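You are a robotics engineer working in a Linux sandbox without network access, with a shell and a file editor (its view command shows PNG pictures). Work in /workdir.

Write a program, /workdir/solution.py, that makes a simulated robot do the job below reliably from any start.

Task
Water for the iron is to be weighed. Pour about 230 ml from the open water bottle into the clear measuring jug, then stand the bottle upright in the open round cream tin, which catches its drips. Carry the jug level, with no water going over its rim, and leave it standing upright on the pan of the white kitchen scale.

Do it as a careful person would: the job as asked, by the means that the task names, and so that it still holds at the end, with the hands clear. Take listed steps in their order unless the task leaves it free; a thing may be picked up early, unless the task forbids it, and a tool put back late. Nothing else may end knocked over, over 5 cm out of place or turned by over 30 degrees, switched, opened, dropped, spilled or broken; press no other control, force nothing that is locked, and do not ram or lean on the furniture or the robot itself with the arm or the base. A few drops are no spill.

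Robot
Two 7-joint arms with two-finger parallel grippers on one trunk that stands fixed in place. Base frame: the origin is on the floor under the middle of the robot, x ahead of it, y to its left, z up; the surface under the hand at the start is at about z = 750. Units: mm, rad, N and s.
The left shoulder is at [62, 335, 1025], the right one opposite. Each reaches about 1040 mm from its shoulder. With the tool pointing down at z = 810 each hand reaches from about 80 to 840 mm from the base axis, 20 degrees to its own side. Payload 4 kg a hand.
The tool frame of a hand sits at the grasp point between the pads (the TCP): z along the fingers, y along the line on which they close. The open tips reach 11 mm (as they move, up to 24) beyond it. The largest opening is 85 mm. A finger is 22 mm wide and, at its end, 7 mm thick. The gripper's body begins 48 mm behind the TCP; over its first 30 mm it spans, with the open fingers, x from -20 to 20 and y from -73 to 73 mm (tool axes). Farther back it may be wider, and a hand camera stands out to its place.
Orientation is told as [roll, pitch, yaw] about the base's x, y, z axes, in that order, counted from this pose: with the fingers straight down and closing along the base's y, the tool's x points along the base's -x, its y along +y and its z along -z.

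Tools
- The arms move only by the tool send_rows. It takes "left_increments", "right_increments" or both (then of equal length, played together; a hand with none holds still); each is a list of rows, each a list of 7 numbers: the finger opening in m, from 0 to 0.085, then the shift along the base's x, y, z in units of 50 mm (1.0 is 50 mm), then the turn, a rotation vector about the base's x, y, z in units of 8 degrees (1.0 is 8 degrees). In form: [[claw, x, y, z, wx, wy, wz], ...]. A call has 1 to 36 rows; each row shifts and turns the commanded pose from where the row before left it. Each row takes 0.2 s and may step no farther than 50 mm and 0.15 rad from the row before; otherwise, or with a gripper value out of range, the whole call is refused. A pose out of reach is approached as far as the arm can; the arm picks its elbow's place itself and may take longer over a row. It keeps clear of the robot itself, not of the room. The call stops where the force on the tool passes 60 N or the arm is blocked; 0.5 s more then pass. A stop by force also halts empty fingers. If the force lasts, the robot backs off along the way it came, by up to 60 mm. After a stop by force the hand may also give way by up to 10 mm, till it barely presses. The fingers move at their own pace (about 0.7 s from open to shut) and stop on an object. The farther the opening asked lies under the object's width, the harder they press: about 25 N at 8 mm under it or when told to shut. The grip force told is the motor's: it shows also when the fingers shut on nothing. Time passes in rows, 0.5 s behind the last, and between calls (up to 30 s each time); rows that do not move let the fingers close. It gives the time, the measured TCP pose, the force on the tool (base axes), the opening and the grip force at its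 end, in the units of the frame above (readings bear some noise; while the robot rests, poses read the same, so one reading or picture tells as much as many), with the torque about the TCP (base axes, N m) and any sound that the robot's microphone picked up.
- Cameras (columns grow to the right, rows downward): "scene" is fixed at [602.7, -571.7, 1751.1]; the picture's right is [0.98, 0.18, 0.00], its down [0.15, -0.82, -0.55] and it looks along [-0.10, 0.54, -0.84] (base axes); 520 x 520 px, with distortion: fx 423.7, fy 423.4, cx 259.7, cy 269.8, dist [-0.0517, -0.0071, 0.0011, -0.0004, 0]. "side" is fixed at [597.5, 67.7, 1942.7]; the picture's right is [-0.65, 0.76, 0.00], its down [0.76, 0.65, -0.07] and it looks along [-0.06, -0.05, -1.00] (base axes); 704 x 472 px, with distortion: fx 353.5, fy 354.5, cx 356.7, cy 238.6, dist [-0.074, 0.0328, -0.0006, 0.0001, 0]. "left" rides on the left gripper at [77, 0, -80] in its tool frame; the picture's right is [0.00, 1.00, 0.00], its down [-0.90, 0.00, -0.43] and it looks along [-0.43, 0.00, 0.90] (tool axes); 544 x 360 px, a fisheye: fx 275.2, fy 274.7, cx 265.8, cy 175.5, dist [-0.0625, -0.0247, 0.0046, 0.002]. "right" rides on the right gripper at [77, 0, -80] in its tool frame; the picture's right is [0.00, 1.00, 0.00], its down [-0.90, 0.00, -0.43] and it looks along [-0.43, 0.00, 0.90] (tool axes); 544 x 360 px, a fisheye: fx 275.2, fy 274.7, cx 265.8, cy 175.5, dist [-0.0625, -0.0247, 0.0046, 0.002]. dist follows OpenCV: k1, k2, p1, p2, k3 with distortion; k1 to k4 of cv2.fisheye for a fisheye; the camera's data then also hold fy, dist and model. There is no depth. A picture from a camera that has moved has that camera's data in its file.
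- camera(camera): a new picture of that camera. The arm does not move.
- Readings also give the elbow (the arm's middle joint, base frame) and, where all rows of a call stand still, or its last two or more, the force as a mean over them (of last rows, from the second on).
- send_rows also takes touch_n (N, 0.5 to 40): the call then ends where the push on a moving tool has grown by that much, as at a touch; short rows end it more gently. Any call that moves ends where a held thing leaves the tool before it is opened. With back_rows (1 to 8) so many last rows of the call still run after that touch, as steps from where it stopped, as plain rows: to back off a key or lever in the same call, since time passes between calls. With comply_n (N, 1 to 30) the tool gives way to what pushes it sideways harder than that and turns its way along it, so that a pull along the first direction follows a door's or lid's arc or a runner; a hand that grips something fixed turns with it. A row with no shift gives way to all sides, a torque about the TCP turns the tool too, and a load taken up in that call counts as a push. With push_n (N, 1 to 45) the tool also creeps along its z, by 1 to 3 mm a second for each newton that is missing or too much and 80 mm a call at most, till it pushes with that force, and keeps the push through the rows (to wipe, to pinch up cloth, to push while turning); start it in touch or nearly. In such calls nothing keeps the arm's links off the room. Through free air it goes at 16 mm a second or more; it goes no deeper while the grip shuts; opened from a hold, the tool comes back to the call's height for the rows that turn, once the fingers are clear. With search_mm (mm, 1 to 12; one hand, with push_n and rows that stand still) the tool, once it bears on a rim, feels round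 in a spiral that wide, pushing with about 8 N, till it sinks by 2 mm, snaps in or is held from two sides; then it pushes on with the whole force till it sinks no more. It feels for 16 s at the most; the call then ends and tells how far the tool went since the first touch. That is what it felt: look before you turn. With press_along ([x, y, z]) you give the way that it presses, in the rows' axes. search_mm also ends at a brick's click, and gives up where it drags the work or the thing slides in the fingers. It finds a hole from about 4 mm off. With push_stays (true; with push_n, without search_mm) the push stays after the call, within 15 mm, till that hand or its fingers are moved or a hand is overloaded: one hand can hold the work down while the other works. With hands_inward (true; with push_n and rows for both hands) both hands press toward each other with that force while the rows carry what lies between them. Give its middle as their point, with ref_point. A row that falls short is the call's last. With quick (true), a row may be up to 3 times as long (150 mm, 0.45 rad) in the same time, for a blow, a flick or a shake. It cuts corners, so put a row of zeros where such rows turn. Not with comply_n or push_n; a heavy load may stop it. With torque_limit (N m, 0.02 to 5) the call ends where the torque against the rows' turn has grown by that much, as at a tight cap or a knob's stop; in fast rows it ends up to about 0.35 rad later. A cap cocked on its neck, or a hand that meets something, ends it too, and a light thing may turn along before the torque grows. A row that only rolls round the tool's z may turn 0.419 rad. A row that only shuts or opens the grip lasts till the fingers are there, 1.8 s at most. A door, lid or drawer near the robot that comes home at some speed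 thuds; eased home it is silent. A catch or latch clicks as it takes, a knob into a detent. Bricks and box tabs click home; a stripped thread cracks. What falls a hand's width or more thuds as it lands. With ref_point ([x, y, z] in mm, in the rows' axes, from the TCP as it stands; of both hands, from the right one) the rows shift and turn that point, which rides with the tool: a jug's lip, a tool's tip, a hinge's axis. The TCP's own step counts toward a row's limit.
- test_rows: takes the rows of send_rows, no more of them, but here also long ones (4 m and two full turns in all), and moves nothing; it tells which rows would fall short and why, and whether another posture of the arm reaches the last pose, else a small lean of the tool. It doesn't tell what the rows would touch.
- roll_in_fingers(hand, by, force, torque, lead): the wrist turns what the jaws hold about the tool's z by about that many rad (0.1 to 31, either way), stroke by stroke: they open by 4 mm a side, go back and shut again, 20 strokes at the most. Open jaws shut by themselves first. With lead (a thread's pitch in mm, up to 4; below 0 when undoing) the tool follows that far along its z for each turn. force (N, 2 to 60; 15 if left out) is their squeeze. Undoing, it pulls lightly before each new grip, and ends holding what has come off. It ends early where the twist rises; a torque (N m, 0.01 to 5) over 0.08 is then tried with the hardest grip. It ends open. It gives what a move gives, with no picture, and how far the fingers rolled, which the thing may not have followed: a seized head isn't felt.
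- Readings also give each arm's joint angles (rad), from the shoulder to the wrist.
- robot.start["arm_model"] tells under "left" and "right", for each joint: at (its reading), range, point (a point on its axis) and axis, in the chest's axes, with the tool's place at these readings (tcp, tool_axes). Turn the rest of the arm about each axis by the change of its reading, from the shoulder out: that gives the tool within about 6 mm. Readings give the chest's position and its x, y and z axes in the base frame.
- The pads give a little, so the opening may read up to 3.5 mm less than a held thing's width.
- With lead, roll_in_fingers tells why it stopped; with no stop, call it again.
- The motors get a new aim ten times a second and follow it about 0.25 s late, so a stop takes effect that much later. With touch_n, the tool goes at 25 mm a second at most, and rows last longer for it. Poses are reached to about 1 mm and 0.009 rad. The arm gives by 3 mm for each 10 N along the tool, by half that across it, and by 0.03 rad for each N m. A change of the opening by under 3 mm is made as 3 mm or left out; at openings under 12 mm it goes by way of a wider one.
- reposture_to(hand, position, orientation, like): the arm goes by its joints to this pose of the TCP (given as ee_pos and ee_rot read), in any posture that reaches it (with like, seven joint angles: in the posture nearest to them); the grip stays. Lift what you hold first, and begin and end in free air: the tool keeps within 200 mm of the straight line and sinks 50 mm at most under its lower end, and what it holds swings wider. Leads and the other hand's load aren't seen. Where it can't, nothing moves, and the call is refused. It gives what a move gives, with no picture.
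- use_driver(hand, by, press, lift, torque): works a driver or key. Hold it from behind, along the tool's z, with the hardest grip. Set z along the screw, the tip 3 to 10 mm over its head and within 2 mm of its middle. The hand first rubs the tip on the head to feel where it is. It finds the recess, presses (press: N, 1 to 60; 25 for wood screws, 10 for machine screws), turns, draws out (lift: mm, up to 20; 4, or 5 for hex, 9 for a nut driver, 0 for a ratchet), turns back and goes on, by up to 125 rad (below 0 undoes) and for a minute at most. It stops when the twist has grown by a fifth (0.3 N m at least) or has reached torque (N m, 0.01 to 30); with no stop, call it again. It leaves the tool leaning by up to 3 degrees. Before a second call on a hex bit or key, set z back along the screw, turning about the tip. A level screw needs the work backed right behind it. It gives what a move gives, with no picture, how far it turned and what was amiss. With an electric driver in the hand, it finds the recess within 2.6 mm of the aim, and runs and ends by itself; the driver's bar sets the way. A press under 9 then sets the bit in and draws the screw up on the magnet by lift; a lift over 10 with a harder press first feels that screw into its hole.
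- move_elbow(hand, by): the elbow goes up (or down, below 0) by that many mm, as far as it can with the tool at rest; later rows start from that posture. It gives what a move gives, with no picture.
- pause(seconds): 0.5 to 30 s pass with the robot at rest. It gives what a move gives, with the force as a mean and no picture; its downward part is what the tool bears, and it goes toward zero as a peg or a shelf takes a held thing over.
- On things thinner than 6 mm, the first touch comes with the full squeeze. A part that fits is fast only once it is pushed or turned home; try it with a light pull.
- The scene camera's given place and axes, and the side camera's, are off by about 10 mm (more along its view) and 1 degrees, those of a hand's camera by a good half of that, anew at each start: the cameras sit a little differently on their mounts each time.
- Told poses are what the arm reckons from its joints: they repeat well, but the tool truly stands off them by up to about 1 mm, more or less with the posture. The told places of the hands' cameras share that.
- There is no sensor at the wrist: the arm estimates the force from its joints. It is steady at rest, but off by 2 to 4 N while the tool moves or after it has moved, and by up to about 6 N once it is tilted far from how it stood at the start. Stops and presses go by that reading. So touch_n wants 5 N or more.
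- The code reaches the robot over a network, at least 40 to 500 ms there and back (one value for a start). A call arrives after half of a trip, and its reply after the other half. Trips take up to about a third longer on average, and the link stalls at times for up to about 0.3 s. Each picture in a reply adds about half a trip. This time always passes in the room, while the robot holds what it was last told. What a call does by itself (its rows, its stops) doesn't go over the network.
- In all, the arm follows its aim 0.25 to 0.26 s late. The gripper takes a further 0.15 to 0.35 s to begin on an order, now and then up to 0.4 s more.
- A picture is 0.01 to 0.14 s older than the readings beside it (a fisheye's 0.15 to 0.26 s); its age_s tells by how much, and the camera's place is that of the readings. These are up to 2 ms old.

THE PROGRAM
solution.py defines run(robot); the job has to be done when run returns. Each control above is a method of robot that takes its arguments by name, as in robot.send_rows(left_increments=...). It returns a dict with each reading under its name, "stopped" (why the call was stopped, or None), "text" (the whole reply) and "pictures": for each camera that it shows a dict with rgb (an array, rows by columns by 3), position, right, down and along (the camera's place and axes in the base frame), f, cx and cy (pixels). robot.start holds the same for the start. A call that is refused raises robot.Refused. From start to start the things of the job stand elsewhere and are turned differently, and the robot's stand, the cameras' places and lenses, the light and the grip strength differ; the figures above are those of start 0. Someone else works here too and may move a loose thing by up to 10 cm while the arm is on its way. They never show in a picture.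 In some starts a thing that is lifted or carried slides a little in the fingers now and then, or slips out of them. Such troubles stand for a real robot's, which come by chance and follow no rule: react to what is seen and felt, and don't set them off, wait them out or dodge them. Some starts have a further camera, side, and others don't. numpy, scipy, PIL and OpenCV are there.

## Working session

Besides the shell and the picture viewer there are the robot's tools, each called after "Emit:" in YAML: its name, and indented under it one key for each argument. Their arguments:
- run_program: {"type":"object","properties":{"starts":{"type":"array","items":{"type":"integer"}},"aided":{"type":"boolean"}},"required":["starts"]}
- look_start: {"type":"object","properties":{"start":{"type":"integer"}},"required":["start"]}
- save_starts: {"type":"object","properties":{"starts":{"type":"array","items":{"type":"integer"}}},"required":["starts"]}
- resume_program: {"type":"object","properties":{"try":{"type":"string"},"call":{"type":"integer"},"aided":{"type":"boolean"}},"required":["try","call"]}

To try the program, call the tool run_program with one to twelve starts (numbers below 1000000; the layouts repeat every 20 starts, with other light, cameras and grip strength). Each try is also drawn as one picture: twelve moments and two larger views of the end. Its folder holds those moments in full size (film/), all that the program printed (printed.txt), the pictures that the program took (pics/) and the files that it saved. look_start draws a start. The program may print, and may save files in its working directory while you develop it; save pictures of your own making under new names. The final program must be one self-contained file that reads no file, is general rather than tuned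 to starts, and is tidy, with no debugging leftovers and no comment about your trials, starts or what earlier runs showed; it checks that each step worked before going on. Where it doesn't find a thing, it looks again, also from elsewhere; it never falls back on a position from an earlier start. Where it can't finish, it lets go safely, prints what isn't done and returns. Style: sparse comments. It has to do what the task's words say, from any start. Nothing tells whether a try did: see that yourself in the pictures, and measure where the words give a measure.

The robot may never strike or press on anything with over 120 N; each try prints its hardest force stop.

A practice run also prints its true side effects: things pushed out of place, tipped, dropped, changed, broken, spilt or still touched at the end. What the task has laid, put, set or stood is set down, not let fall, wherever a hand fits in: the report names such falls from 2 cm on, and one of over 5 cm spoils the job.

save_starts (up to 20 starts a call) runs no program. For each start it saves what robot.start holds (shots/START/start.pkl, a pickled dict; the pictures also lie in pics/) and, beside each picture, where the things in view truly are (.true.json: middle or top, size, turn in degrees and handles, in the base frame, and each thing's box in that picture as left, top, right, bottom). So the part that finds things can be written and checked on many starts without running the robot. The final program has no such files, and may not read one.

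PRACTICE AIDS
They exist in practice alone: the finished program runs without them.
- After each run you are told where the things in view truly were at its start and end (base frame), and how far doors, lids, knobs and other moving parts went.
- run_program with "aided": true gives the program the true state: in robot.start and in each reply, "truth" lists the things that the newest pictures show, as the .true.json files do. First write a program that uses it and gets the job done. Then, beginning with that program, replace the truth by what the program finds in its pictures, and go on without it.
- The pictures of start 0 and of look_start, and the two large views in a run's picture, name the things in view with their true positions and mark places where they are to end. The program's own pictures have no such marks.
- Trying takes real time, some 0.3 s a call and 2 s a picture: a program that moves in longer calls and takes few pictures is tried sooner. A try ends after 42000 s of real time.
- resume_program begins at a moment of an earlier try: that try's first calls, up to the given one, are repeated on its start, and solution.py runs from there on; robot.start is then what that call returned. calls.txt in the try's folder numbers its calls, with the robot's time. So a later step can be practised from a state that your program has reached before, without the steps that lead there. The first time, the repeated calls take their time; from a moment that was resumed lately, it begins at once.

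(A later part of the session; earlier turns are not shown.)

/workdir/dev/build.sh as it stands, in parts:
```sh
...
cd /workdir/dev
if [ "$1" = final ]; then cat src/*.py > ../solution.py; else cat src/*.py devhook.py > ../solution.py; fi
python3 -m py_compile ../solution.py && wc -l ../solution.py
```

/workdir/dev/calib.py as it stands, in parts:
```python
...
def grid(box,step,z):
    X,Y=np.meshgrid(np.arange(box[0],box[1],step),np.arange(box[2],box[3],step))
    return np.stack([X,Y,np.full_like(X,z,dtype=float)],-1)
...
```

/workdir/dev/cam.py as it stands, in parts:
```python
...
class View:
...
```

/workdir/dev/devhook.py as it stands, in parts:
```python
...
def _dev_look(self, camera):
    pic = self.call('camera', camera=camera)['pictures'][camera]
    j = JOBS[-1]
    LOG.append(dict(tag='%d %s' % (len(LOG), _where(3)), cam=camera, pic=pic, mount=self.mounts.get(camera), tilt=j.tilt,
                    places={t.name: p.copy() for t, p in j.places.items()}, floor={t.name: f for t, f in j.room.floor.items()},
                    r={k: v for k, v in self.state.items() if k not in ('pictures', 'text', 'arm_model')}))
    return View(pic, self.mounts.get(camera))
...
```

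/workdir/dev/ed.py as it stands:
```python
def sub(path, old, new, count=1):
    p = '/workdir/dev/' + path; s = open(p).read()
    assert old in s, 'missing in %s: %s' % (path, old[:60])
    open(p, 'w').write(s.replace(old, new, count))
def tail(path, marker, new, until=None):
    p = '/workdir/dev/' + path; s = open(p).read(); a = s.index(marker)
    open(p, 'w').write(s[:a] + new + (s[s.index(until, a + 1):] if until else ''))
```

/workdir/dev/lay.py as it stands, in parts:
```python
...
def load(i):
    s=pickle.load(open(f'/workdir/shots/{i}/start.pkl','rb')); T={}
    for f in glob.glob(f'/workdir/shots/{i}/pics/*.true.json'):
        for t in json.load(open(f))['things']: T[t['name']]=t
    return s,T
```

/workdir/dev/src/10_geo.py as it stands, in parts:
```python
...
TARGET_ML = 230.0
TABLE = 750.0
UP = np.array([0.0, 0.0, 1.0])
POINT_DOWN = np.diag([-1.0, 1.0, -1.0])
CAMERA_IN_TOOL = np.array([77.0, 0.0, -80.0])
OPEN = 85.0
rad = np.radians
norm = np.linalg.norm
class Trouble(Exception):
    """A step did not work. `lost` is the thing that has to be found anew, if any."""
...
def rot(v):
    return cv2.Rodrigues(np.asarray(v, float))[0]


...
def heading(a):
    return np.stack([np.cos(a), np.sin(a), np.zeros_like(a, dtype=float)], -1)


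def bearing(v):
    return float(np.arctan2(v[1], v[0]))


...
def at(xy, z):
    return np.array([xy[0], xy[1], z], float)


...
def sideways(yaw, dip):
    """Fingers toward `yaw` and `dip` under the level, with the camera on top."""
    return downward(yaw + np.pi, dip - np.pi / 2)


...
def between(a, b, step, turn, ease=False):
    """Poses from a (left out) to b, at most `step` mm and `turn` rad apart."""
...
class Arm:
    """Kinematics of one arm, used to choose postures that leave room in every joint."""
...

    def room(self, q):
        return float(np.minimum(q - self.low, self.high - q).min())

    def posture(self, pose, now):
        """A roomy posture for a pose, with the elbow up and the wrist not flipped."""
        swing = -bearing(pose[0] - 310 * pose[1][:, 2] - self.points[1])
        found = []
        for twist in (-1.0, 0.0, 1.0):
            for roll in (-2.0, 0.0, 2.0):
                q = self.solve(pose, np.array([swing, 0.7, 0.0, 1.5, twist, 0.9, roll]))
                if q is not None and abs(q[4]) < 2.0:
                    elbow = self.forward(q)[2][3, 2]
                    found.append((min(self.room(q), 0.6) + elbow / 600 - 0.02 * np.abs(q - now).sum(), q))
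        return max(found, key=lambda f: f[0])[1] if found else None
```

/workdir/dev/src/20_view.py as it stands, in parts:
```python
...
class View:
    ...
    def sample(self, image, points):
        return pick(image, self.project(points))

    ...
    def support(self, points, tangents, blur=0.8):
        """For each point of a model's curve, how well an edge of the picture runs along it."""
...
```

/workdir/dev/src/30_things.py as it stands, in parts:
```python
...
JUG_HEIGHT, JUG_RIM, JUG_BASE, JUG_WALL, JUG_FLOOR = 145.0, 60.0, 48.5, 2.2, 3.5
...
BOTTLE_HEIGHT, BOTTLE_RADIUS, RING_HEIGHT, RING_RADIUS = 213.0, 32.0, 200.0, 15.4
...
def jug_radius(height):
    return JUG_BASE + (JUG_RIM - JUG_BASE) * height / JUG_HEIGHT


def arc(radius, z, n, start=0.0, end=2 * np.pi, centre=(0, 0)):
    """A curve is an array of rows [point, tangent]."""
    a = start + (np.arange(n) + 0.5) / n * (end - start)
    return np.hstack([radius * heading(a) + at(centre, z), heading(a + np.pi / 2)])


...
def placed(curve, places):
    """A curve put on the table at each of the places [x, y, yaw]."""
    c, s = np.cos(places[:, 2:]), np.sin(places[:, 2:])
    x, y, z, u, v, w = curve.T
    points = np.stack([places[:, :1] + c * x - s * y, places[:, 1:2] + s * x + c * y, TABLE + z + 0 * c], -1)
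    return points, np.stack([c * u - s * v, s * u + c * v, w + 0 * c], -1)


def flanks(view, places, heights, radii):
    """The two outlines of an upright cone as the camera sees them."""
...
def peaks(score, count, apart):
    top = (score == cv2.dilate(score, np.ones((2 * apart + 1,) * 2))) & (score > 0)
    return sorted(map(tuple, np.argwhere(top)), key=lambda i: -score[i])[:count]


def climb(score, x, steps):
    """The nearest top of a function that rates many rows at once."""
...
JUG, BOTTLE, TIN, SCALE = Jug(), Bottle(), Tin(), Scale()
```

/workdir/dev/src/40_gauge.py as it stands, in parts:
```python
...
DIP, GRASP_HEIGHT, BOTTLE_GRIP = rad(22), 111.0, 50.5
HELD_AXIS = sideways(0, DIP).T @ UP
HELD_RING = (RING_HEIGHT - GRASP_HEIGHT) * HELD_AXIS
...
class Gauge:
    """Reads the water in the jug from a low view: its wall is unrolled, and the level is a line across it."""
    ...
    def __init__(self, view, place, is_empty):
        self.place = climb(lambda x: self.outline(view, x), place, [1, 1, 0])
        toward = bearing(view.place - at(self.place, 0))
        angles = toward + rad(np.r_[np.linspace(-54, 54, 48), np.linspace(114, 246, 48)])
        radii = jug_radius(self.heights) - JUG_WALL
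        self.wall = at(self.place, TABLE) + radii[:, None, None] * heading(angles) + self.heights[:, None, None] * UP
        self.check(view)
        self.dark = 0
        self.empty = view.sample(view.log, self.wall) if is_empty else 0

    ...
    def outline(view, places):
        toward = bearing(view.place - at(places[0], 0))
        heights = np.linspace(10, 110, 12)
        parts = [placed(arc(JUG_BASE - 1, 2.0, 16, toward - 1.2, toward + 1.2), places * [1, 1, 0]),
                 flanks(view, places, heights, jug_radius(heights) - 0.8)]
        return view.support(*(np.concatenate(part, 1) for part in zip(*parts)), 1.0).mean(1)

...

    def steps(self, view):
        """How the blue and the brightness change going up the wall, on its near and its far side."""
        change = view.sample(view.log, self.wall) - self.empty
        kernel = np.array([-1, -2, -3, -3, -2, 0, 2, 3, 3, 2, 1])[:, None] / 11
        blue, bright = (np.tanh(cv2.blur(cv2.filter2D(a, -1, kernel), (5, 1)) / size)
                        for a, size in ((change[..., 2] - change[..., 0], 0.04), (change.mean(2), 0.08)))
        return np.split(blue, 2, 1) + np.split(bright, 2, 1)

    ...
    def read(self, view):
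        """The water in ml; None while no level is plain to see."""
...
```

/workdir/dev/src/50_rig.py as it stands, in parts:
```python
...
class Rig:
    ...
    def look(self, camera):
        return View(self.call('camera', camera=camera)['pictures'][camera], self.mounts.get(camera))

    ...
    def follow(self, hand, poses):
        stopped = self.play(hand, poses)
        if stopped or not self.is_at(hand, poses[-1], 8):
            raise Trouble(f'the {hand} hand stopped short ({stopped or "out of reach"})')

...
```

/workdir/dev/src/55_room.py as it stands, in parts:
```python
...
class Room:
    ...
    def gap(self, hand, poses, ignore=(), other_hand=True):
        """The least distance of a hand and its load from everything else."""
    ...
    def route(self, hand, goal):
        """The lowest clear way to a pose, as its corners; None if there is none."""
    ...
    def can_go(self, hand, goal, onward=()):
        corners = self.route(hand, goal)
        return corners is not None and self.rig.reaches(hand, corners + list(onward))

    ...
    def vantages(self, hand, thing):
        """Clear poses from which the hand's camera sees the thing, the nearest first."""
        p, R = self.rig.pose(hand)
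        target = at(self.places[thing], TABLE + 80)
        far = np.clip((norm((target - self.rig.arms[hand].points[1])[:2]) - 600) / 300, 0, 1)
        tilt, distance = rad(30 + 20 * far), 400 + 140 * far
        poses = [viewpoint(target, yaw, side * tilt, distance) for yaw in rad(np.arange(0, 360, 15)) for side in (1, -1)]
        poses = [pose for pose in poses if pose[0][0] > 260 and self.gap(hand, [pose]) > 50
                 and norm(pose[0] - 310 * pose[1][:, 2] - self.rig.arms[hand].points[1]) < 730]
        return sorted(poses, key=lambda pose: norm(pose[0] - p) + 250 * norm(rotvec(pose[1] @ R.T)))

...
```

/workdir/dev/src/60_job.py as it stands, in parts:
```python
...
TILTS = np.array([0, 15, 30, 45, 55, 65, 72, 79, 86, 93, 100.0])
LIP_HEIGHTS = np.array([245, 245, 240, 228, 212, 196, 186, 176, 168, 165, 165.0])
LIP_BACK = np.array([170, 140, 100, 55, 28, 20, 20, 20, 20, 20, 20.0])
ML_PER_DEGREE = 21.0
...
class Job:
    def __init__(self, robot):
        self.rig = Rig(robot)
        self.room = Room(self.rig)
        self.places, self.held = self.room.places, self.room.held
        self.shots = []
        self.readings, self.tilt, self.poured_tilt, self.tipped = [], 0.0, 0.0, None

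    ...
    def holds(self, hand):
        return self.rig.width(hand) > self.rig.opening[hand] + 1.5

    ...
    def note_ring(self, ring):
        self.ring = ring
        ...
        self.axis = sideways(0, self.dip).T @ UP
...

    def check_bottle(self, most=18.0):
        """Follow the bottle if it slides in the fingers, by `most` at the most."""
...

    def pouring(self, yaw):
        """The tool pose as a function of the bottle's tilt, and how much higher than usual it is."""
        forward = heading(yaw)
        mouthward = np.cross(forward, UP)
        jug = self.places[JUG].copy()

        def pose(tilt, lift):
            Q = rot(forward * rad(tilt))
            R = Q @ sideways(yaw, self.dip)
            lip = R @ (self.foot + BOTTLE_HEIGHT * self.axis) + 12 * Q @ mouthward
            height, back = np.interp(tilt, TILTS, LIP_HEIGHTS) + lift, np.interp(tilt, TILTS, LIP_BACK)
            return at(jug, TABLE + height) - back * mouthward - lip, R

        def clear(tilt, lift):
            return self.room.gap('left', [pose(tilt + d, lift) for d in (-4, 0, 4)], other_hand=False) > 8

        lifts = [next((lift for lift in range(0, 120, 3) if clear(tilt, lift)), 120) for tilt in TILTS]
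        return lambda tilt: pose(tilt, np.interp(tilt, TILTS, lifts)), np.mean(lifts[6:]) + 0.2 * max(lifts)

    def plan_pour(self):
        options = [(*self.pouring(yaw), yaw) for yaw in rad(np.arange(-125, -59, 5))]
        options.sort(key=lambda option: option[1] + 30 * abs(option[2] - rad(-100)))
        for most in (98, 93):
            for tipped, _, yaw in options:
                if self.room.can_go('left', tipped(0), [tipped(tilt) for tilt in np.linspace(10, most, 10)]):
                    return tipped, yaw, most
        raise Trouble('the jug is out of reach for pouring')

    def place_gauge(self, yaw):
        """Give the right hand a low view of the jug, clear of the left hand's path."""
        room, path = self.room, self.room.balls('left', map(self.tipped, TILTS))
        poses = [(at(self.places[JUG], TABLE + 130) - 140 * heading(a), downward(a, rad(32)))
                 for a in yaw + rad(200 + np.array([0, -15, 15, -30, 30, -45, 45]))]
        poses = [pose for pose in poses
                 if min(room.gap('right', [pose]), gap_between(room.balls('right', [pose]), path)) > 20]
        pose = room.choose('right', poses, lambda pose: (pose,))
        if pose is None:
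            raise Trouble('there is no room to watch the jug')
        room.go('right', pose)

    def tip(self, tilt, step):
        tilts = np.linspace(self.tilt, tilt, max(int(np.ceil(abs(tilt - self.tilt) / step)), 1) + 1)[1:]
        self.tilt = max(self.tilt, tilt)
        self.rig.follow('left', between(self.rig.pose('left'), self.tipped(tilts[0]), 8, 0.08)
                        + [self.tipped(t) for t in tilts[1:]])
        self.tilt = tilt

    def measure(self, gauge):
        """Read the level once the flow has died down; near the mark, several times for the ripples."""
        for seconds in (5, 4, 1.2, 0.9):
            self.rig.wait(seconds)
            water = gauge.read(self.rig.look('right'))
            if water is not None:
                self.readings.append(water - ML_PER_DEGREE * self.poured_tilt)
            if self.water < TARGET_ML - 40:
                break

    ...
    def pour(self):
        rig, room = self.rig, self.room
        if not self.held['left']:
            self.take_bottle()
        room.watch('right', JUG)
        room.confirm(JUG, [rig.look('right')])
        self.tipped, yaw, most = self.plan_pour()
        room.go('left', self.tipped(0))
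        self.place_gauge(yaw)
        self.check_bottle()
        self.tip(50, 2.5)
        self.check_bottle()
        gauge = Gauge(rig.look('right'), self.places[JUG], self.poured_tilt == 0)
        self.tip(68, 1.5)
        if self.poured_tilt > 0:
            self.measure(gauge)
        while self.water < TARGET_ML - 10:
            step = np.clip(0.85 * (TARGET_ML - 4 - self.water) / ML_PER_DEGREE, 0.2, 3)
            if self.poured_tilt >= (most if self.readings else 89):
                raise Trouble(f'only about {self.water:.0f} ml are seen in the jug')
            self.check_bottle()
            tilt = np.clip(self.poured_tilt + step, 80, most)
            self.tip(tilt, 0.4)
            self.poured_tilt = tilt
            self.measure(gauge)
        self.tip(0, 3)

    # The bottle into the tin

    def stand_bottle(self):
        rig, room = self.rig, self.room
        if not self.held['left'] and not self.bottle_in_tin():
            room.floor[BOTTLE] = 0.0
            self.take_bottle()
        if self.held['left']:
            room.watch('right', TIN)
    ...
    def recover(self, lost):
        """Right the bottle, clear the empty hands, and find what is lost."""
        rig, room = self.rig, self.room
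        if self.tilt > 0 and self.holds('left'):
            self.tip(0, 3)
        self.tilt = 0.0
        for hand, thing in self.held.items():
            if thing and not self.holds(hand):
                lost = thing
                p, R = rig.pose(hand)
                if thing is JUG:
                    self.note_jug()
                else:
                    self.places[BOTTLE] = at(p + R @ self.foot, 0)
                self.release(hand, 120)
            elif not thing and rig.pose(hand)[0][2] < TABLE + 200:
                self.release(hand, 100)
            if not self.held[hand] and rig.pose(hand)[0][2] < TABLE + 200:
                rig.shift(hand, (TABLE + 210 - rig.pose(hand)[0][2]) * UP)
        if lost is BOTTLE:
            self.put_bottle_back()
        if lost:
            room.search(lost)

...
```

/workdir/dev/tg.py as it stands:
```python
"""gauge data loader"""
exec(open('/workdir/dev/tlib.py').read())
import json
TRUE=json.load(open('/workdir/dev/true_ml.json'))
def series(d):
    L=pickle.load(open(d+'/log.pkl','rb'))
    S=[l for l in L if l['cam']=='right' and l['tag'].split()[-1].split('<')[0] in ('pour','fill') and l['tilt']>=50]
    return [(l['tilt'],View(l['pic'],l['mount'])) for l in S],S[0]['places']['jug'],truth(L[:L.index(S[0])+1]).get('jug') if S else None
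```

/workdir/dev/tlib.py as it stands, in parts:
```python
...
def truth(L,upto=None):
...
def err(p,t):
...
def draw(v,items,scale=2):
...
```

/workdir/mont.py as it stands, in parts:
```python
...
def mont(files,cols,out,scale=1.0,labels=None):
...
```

View /workdir/v/d.png

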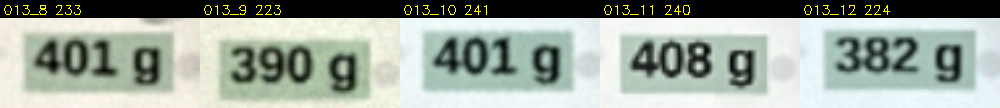

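```bash
cd /workdir/dev; python3 - <<'EOF'
import json
T=json.load(open('true_ml.json')); T.update({'013_start8':241,'013_start9':230,'013_start10':241,'013_start11':248,'013_start12':222}); json.dump(T,open('true_ml.json','w'))
EOF
cat > t13.py <<'EOF'
exec(open('/workdir/dev/tlib.py').read())
import json; TRUE=json.load(open('true_ml.json'))
for d in sorted(sum([glob.glob('/workdir/runs/%s*'%p) for p in sys.argv[1:]],[])):
    L=pickle.load(open(d+'/log.pkl','rb')); n=os.path.basename(d); o=''; last=None; Q=[]
    for l in L:
        if l['tilt']>=50 and l['cam']=='right' and l['tilt']!=last:
            last=l['tilt']; r=l['r']; R=Rotation.from_euler('xyz', r['left_ee_rot']).as_matrix() @ POINT_DOWN
            Q.append(r['left_joint angles']); jug=l['places']['jug']
            if last==50: y=R
            if last>=80: o+=' %.1f:%+.2f'%(last,np.degrees(np.arccos(-R[2,1]*np.sign(-R[2,1])*0+ (R@HELD_AXIS)[2]))-last)
    if Q:
        Q=np.array(Q); ax=R@HELD_AXIS
        print(n,'jug',np.r_[jug[:2],np.degrees(jug[2])].round(),'yaw %.0f'%(np.degrees(bearing(-ax))-90),'q4 %.1f'%Q[:,3].max(),'q6 %.1f..%.1f'%(Q[:,5].min(),Q[:,5].max()),'q2 %.1f'%Q[:,1].max(),o,TRUE.get(n))
S=pickle.load(open(d+'/start.pkl','rb')); print(np.array(S['arm_model']['left']['range']).T, Arm(S,'left').points, Arm(S,'left').tcp)
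EOF
python3 t13.py 010 012 013
```

```text
010_start1 jug [275. 160. 102.] yaw -102 q4 2.3 q6 0.3..0.4 q2 1.9  80.0:+0.13 83.0:-0.26 86.0:+0.42 88.4:-0.42 89.4:+0.11 233
010_start3 jug [314.  94. 107.] yaw -100 q4 2.2 q6 0.1..0.2 q2 1.9  80.0:-0.27 83.0:+0.11 86.0:+0.07 88.3:+0.12 88.8:-0.32 89.3:+0.27 242
012_start0 jug [438. 108.  94.] yaw -100 q4 1.8 q6 0.4..0.5 q2 1.9  80.0:-0.41 83.0:+0.20 86.0:-0.32 88.8:+0.26 89.1:-0.01 236
012_start2 jug [405.  78. 175.] yaw -107 q4 1.9 q6 0.4..0.5 q2 1.9  80.0:+0.18 83.0:+0.08 86.0:-0.12 89.0:-0.20 89.6:+0.26 248
012_start4 jug [318. 123. 157.] yaw -104 q4 2.2 q6 0.3..0.4 q2 1.9  80.0:+0.01 83.0:+0.10 86.0:+0.01 89.0:-0.12 89.5:-0.03 245
012_start5 jug [297. 198.   5.] yaw -82 q4 2.5 q6 0.0..0.1 q2 1.8  80.0:-0.06 83.0:+0.05 86.0:+0.06 89.0:-0.16 89.8:-0.08 242
012_start6 jug [322. 163.  21.] yaw -154 q4 1.8 q6 0.9..1.5 q2 1.9  80.0:+0.14 83.0:+0.02 86.0:+0.37 88.7:+0.28 89.3:+0.06 None
012_start7 jug [346. 113. 281.] yaw -97 q4 2.2 q6 0.1..0.2 q2 1.9  80.0:-0.02 83.0:+0.00 86.0:-0.12 88.9:+0.15 89.1:-0.11 235
013_start10 jug [334. 245.  65.] yaw -100 q4 2.0 q6 0.7..0.7 q2 1.9  80.0:+0.02 83.0:-0.00 86.0:+0.06 88.6:-0.16 89.2:+0.19 241
013_start11 jug [394. 146. 232.] yaw -95 q4 2.1 q6 0.3..0.4 q2 1.9  80.0:-0.39 83.0:+0.26 86.0:-0.03 89.0:-0.10 89.7:+0.41 248
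013_start12 jug [384. 178. 335.] yaw -90 q4 2.1 q6 0.3..0.3 q2 1.9  80.0:+0.27 83.0:+0.00 86.0:+0.10 88.9:-0.33 222
013_start6 jug [322. 162.  17.] yaw -66 q4 2.5 q6 -0.3..-0.3 q2 1.4  None
013_start8 jug [387.  56. 192.] yaw -100 q4 2.0 q6 0.1..0.2 q2 1.9  80.0:-0.40 83.0:-0.04 86.0:+0.34 88.9:-0.22 89.3:-0.15 241
013_start9 jug [313. 161.  23.] yaw -125 q4 2.0 q6 0.6..0.8 q2 1.9  80.0:-0.01 83.0:-0.05 86.0:+0.17 89.0:+0.03 230
[[-3.1 -2.2 -3.1  0.  -3.1 -2.  -3.1]
 [ 3.1  2.2  3.1  2.5  3.1  2.   3.1]] [[  60.2  330.   896.5]
 [  57.9  334.8 1024.9]
 [  83.6  354.2 1232.9]
 [ 109.5  362.  1441.6]
 [ 298.8  276.1 1458.9]
 [ 396.1  235.4 1467.3]
 [ 396.2  234.7 1299.8]] [ 396.3  234.3 1157.8]
```

```bash
cd /workdir/dev; cat > t14.py <<'EOF'
exec(open('/workdir/dev/tlib.py').read())
class Fake:
    def __init__(s,start): s.start=start
def job_for(d,i=11):
    L=pickle.load(open(f'/workdir/runs/{d}/log.pkl','rb')); S=pickle.load(open(f'/workdir/runs/{d}/start.pkl','rb'))
    j=Job(Fake(S)); l=L[i+1]
    for th in (JUG,BOTTLE,TIN,SCALE): j.places[th]=l['places'][th.name]
    j.rig.state.update(L[i]['r']); j.held['left']=BOTTLE; j.rig.opening['left']=BOTTLE_GRIP; j.note_ring(HELD_RING); return j
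if __name__=='__main__':
  for d in sys.argv[1:]:
    j=job_for(d); print(d,j.places[JUG]*[1,1,57.3]); arm=j.rig.arms['left']
    for yaw in np.arange(-135,-54,10):
        f,c=j.pouring(rad(yaw)); P=[f(t) for t in TILTS]
        dist=[norm(p-310*R[:,2]-arm.points[1]) for p,R in P]
        print(yaw,'cost %.1f'%c,'wrist dist',np.int32(dist),'route',j.room.route('left',P[0]) is not None,'z',np.int32([p[2] for p,R in P]))
EOF
python3 t14.py 013_start6 012_start5
```

```text
013_start6 [322.  162.2  17.4]
-135 cost 7.8 wrist dist [596 569 534 498 477 471 472 473 474 474 474] route True z [896 899 907 914 925 928 927 921 925 935 947]
-125 cost 23.4 wrist dist [572 543 506 467 444 437 436 436 437 439 440] route True z [896 899 907 926 937 940 942 945 943 944 947]
-115 cost 32.4 wrist dist [543 513 474 432 407 400 399 399 399 399 401] route True z [896 899 907 932 940 943 945 948 952 959 959]
-105 cost 35.4 wrist dist [510 479 438 394 368 359 359 359 359 360 361] route True z [896 899 913 935 943 946 948 951 955 959 962]
-95 cost 35.4 wrist dist [474 441 399 353 326 317 316 316 317 318 319] route True z [896 899 919 935 943 946 948 951 955 959 962]
-85 cost 34.2 wrist dist [434 400 357 309 281 272 272 272 273 274 276] route True z [896 899 913 935 940 943 948 951 952 959 959]
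-75 cost 19.8 wrist dist [390 357 313 264 235 227 227 229 231 234 236] route True z [896 899 907 932 937 937 939 939 940 941 947]
-65 cost 22.2 wrist dist [344 310 266 216 187 179 180 183 188 187 186] route True z [896 899 907 935 937 937 939 936 934 947 962]
-55 cost 33.0 wrist dist [295 261 217 167 138 132 136 137 135 135 135] route True z [896 899 907 926 934 934 930 939 952 965 977]
012_start5 [297.9 196.8   5. ]
-135 cost 25.8 wrist dist [573 547 514 479 460 454 454 454 455 456 458] route True z [896 899 907 929 937 940 942 945 946 950 950]
-125 cost 34.8 wrist dist [551 524 489 451 430 423 422 422 423 423 424] route True z [896 899 907 935 940 943 948 951 952 959 962]
-115 cost 35.4 wrist dist [526 497 459 419 396 389 388 388 389 389 391] route True z [896 899 916 935 943 946 948 951 955 959 962]
-105 cost 35.4 wrist dist [496 466 427 384 360 352 352 352 352 353 354] route True z [896 899 919 935 943 946 948 951 955 959 962]
-95 cost 31.8 wrist dist [463 432 391 347 321 313 313 313 313 314 316] route True z [896 899 913 932 937 943 945 948 952 956 959]
-85 cost 19.2 wrist dist [426 394 352 306 280 272 272 273 276 278 279] route True z [896 899 907 935 937 937 939 939 937 941 947]
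-75 cost 15.6 wrist dist [387 354 311 264 236 228 229 231 236 240 238] route True z [896 899 907 932 937 937 939 936 931 932 947]
-65 cost 30.0 wrist dist [344 311 267 220 192 185 189 188 187 186 184] route True z [896 899 907 914 928 928 924 936 949 962 977]
-55 cost 33.0 wrist dist [299 266 222 175 150 144 143 143 142 142 142] route True z [896 899 907 914 913 919 930 939 952 965 977]
```

```bash
cd /workdir/dev; cat > t15.py <<'EOF'
"""gauge outline: true value vs. values when the jug is elsewhere"""
exec(open('/workdir/dev/tlib.py').read())
rng=np.random.default_rng(0)
for d in sorted(sum([glob.glob('/workdir/runs/%s*'%p) for p in sys.argv[1:]],[])):
    L=pickle.load(open(d+'/log.pkl','rb')); n=os.path.basename(d)
    for l in [l for l in L if l['cam']=='right' and l['tilt']==50]:
        v=View(l['pic'],l['mount']); p=l['places']['jug']; t=truth([l]).get('jug')
        f=lambda x: Gauge.outline(v,x)
        b=climb(f,p,[1,1,0]); F=[]
        for k in range(60):
            q=t+np.r_[rng.uniform(25,100)*heading(rng.uniform(0,6.28))[:2],0]; c=climb(f,q,[1,1,0])
            if norm((c-t)[:2])>15: F.append(f(c[None])[0])
        print(n,'assumed',err(p,t),'fit',err(b,t),'q %.2f'%f(b[None])[0],'false 50/90/max %.2f %.2f %.2f'%tuple(np.percentile(F,[50,90,100])))
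EOF
python3 t15.py 010 012 013
```

```text
010_start1 assumed [ -1.6   0.9    0] fit [ -0.6   3.5    0] q 0.88 false 50/90/max 0.07 0.21 0.57
010_start3 assumed [ -0.7   1.7    1] fit [ -0.1   4.2    1] q 1.12 false 50/90/max 0.06 0.29 0.47
012_start0 assumed [ -0.0  -0.4   -0] fit [ -2.5   0.8   -0] q 1.07 false 50/90/max 0.08 0.38 0.64
012_start2 assumed [ -2.0   1.3   -0] fit [ -0.2   1.3   -0] q 1.03 false 50/90/max 0.03 0.22 0.41
012_start4 assumed [ -3.4   0.4   -1] fit [ -2.9   2.0   -1] q 1.02 false 50/90/max 0.06 0.45 0.67
012_start5 assumed [  1.1   1.0   -1] fit [  2.1   2.4   -1] q 0.67 false 50/90/max 0.04 0.23 0.33
012_start6 assumed [ -0.9   0.9    2] fit [  2.0   3.6    2] q 1.04 false 50/90/max 0.06 0.31 0.46
012_start7 assumed [ -8.4 -30.6   -1] fit [ -3.2 -30.6   -1] q 0.21 false 50/90/max 0.12 0.29 0.63
012_start7 assumed [  3.0   1.7    1] fit [ -0.3   2.0    1] q 0.75 false 50/90/max 0.12 0.27 0.48
013_start10 assumed [  1.4   5.4    0] fit [ -2.1   2.4    0] q 0.97 false 50/90/max 0.06 0.32 0.59
013_start11 assumed [ -0.1  -1.7   -1] fit [ -0.5  -1.5   -1] q 1.07 false 50/90/max 0.10 0.36 0.85
013_start12 assumed [ -0.9  -1.1    3] fit [ -0.0   0.9    3] q 0.85 false 50/90/max 0.09 0.20 0.52
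013_start6 assumed [ -1.3   0.6   -2] fit [ -0.1   4.3   -2] q 1.08 false 50/90/max 0.14 0.33 0.56
013_start8 assumed [ -2.8  -0.9   -0] fit [ -2.8  -4.0   -0] q 0.91 false 50/90/max 0.09 0.39 0.61
013_start9 assumed [-42.9 -57.2   -0] fit [-36.9 -68.0   -0] q 0.06 false 50/90/max 0.05 0.17 0.53
013_start9 assumed [ -0.2   3.6    3] fit [  2.7  -2.1    3] q 0.70 false 50/90/max 0.03 0.27 0.36
```

```bash
cd /workdir/dev; cat > ih.py <<'EOF'
exec(open('/workdir/dev/tlib.py').read())
ims=[];lab=[]
for d in ['013_start9','013_start11']:
    L=pickle.load(open(f'/workdir/runs/{d}/log.pkl','rb'))
    i=[k for k,l in enumerate(L) if l['cam']=='right' and l['tilt']==50][-1]
    for n in (i-2,i-1,i):
        l=L[n]; v=View(l['pic'],l['mount']); ims.append(draw(v,[(JUG,l['places']['jug'],(0,0,255))],1)); lab.append(d+' %d'%n)
mont(ims,3,'/workdir/v/a.png',1.0,lab)
EOF
python3 ih.py
```

```text
(no output)
```

View /workdir/v/a.png

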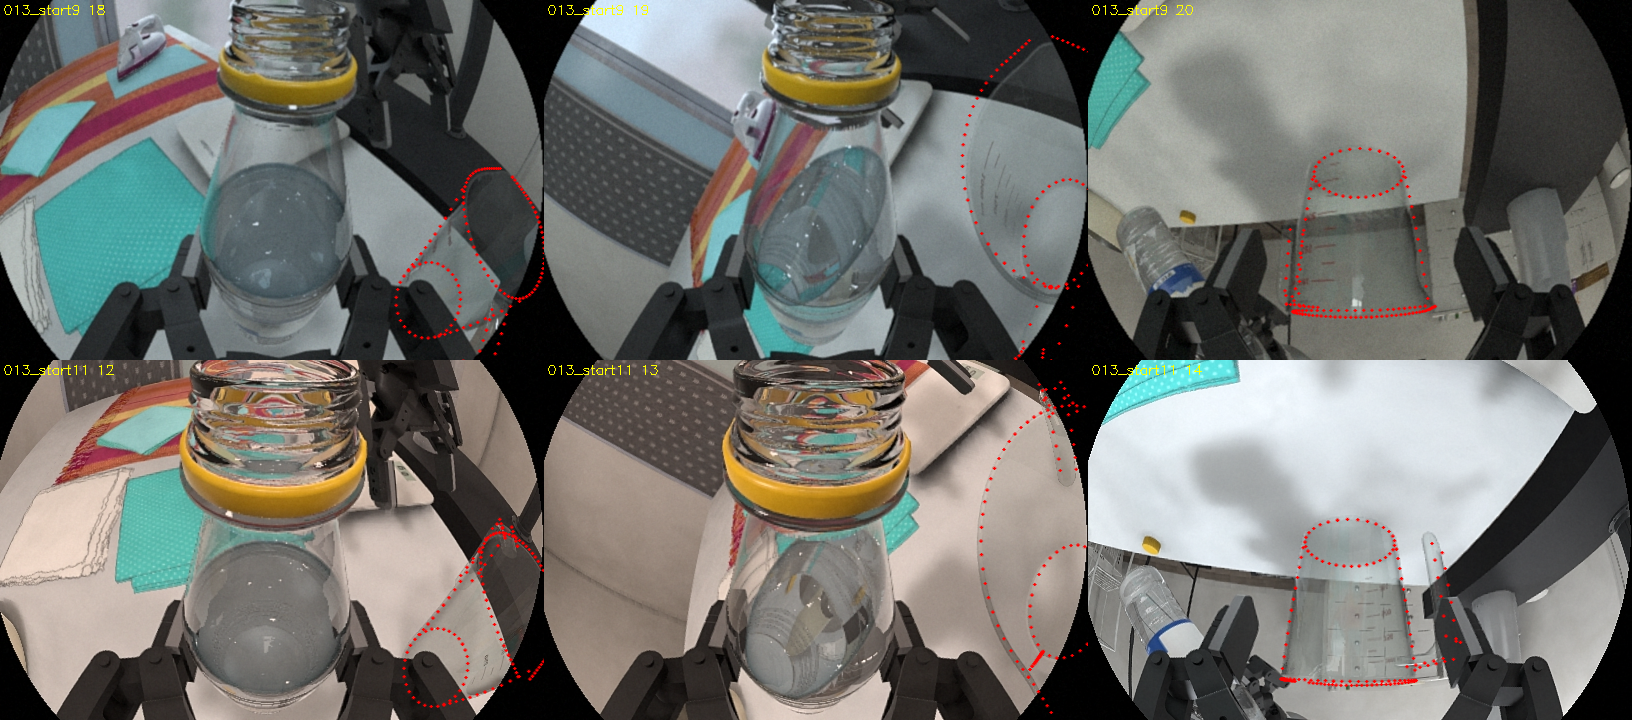

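```bash
cd /workdir/dev; python3 - <<'EOF'
from ed import *
tail('src/40_gauge.py',"        self.check(view)\n        self.dark = 0",'''        self.check(view, True)
        self.dark = 0
        self.empty = view.sample(view.log, self.wall) if is_empty else 0

    @staticmethod
    def outline(view, places, blur=1.0):
        toward = view.place - places
        facing = np.c_[places[:, :2], np.arctan2(toward[:, 1], toward[:, 0])]
        heights = np.linspace(10, 110, 12)
        parts = [placed(arc(JUG_BASE - 1, 2.0, 16, -1.2, 1.2), facing),
                 flanks(view, places, heights, jug_radius(heights) - 0.8)]
        return view.support(*(np.concatenate(part, 1) for part in zip(*parts)), blur).mean(1)

    def check(self, view, thoroughly=False):
        """Make sure that the jug's outline is still there and, if thoroughly, not plainer somewhere else."""
        least = 0.3
        if thoroughly:
            cells = grid(np.repeat(self.place[:2], 2) + [-110, 110, -110, 110], 2.5, 0)
            rough = np.array([self.outline(view, row, 1.8) for row in cells])
            rivals = [climb(lambda x: self.outline(view, x), cells[i], [1, 1, 0]) for i in peaks(rough, 3, 3)]
            least = max(least, 0.8 * self.outline(view, np.array([self.place, *rivals])).max())
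        if self.outline(view, self.place[None])[0] < least:
            raise Trouble('the jug is not under the bottle', JUG)

''','    def steps(')
EOF
cat > t15.py <<'EOF'
"""gauge check: false alarms and misses"""
exec(open('/workdir/dev/tlib.py').read())
rng=np.random.default_rng(0)
def ok(v,p):
    try: Gauge(v,p,True); return True
    except Trouble: return False
for d in sorted(sum([glob.glob('/workdir/runs/%s*'%p) for p in sys.argv[1:]],[])):
    L=pickle.load(open(d+'/log.pkl','rb')); n=os.path.basename(d)
    for l in [l for l in L if l['cam']=='right' and l['tilt']==50]:
        v=View(l['pic'],l['mount']); p=l['places']['jug']; t=truth([l]).get('jug'); t0=time.time()
        a=ok(v,p); t0=time.time()-t0; miss=[]
        for k in range(25):
            q=t+np.r_[rng.uniform(20,100)*heading(rng.uniform(0,6.28))[:2],0]
            if ok(v,q): miss.append('%.0f>%.0f'%(norm((q-t)[:2]),norm((Gauge(v,q,True).place-t)[:2])))
        print(n,'assumed',err(p,t),a,'%.2fs'%t0,'missed',miss)
EOF
(python3 t15.py 010 012 > /tmp/a.txt &  python3 t15.py 013 > /tmp/b.txt; wait); cat /tmp/a.txt /tmp/b.txt
```

```text
010_start1 assumed [ -1.6   0.9    0] True 0.09s missed []
010_start3 assumed [ -0.7   1.7    1] True 0.08s missed []
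012_start0 assumed [ -0.0  -0.4   -0] True 0.08s missed []
012_start2 assumed [ -2.0   1.3   -0] True 0.08s missed []
012_start4 assumed [ -3.4   0.4   -1] True 0.08s missed []
012_start5 assumed [  1.1   1.0   -1] True 0.08s missed []
012_start6 assumed [ -0.9   0.9    2] True 0.08s missed []
012_start7 assumed [ -8.4 -30.6   -1] False 0.08s missed []
012_start7 assumed [  3.0   1.7    1] True 0.08s missed []
013_start10 assumed [  1.4   5.4    0] True 0.09s missed []
013_start11 assumed [ -0.1  -1.7   -1] True 0.08s missed []
013_start12 assumed [ -0.9  -1.1    3] True 0.08s missed ['23>6']
013_start6 assumed [ -1.3   0.6   -2] True 0.09s missed []
013_start8 assumed [ -2.8  -0.9   -0] True 0.09s missed []
013_start9 assumed [-42.9 -57.2   -0] False 0.08s missed []
013_start9 assumed [ -0.2   3.6    3] True 0.08s missed []
```

```bash
cd /workdir/dev; python3 - <<'EOF'
from ed import *
sub('src/40_gauge.py',"""        toward = bearing(view.place - at(self.place, 0))
        angles""","""        if norm(self.place - place) > 12:
            raise Trouble('the jug has been moved', JUG)
        toward = bearing(view.place - at(self.place, 0))
        angles""")
tail('src/60_job.py',"    def pouring(self, yaw):",'''    def pouring(self, yaw):
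        """The tool pose as a function of the bottle's tilt, and how much higher than usual it is."""
        forward, upright, jug = heading(yaw), sideways(yaw, self.dip), self.places[JUG].copy()
        mouthward = np.cross(forward, UP)

        def pose(tilt, lift):
            Q = rot(forward * rad(tilt))
            lip = Q @ (upright @ (self.foot + BOTTLE_HEIGHT * self.axis) + 12 * mouthward)
            height, back = np.interp(tilt, TILTS, LIP_HEIGHTS) + lift, np.interp(tilt, TILTS, LIP_BACK)
            return at(jug, TABLE + height) - back * mouthward - lip, Q @ upright

        def clear(tilt, lift):
            return self.room.gap('left', [pose(tilt + d, lift) for d in (-4, 0, 4)], other_hand=False) > 8

        lifts = [next((lift for lift in range(0, 120, 3) if clear(tilt, lift)), 120) for tilt in TILTS]
        return lambda tilt: pose(tilt, np.interp(tilt, TILTS, lifts)), np.mean(lifts[6:]) + 0.2 * max(lifts)

    def plan_pour(self):
        options = [(*self.pouring(yaw), yaw) for yaw in rad(np.arange(-135, -59, 5))]
        options = [option for option in options if self.rig.arms['left'].stretch(option[0](80)) > 300]
        options.sort(key=lambda option: option[1] + 35 * abs(option[2] - rad(-100)))
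        for most in (98, 93):
            for tipped, _, yaw in options:
                if self.room.can_go('left', tipped(0), [tipped(tilt) for tilt in np.linspace(10, most, 10)]):
                    return tipped, yaw, most
        raise Trouble('the jug is out of reach for pouring')

''',"    def place_gauge(")
tail('src/60_job.py',"    def tip(self, tilt, step):",'''    def tilt(self):
        return np.degrees(np.arccos((self.rig.pose('left')[1] @ self.axis)[2]))

    def tip(self, tilt, step):
        tilts = np.linspace(self.tilt(), tilt, int(abs(tilt - self.tilt()) / step) + 2)[1:]
        self.rig.follow('left', between(self.rig.pose('left'), self.tipped(tilts[0]), 8, 0.08)
                        + [self.tipped(t) for t in tilts[1:]])

''',"    def measure(")
tail('src/60_job.py',"        gauge = Gauge(rig.look('right')",'''        gauge = Gauge(rig.look('right'), self.places[JUG], self.poured_tilt == 0)
        self.tip(68, 1.5)
        gauge.check(rig.look('right'), True)
        if self.poured_tilt > 0:
            self.measure(gauge)
        self.poured_tilt = max(self.poured_tilt, 77)
        while self.water < TARGET_ML - 11:
            if self.poured_tilt >= (most - 0.5 if self.readings else 88.5):
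                raise Trouble(f'only about {self.water:.0f} ml are seen in the jug')
            self.check_bottle()
            step = min(0.85 * (TARGET_ML - 5 - self.water) / ML_PER_DEGREE, 3)
            self.tip(min(self.poured_tilt + step, most), 0.4)
            self.poured_tilt = max(self.tilt(), self.poured_tilt + 0.1)
            self.measure(gauge)
        self.tip(0, 3)

''','    # The bottle into the tin')
sub('src/60_job.py',"self.readings, self.tilt, self.poured_tilt, self.tipped = [], 0.0, 0.0, None","self.readings, self.poured_tilt, self.tipped = [], 0.0, None")
sub('src/60_job.py',"""        if self.tilt > 0 and self.holds('left'):
            self.tip(0, 3)
        self.tilt = 0.0
""","""        if self.held['left'] and self.holds('left') and self.tipped and self.tilt() > 16:
            self.tip(0, 3)
""")
sub('src/10_geo.py',"""    def room(self, q):""","""    def stretch(self, pose):
        \"\"\"How far the wrist is from the shoulder.\"\"\"
        return norm(pose[0] - WRIST * pose[1][:, 2] - self.points[1])

    def room(self, q):""")
sub('src/10_geo.py',"pose[0] - 310 * pose[1][:, 2]","pose[0] - WRIST * pose[1][:, 2]")
sub('src/10_geo.py',"OPEN = 85.0","OPEN, WRIST = 85.0, 310.0")
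sub('src/55_room.py',"""        poses = [pose for pose in poses if pose[0][0] > 260 and self.gap(hand, [pose]) > 50
                 and norm(pose[0] - 310 * pose[1][:, 2] - self.rig.arms[hand].points[1]) < 730]""","""        poses = [pose for pose in poses
                 if pose[0][0] > 260 and self.gap(hand, [pose]) > 50 and self.rig.arms[hand].stretch(pose) < 730]""")
sub('devhook.py',"tilt=j.tilt,","tilt=round(j.tilt(), 1) if j.held['left'] else 0.,")
EOF
sed -i "s/l\['tilt'\]==50/abs(l['tilt']-50)<3/" t15.py; sed -i "s/l\['tilt'\]>=50/l['tilt']>=47/" tg.py t13.py
./build.sh; python3 t14.py 013_start6 | head -3
```

```text
1341 ../solution.py
013_start6 [322.  162.2  17.4]
-135 cost 7.8 wrist dist [596 569 534 498 477 471 472 473 474 474 474] route True z [896 899 907 914 925 928 927 921 925 935 947]
-125 cost 23.4 wrist dist [572 543 506 467 444 437 436 436 437 439 440] route True z [896 899 907 926 937 940 942 945 943 944 947]
```

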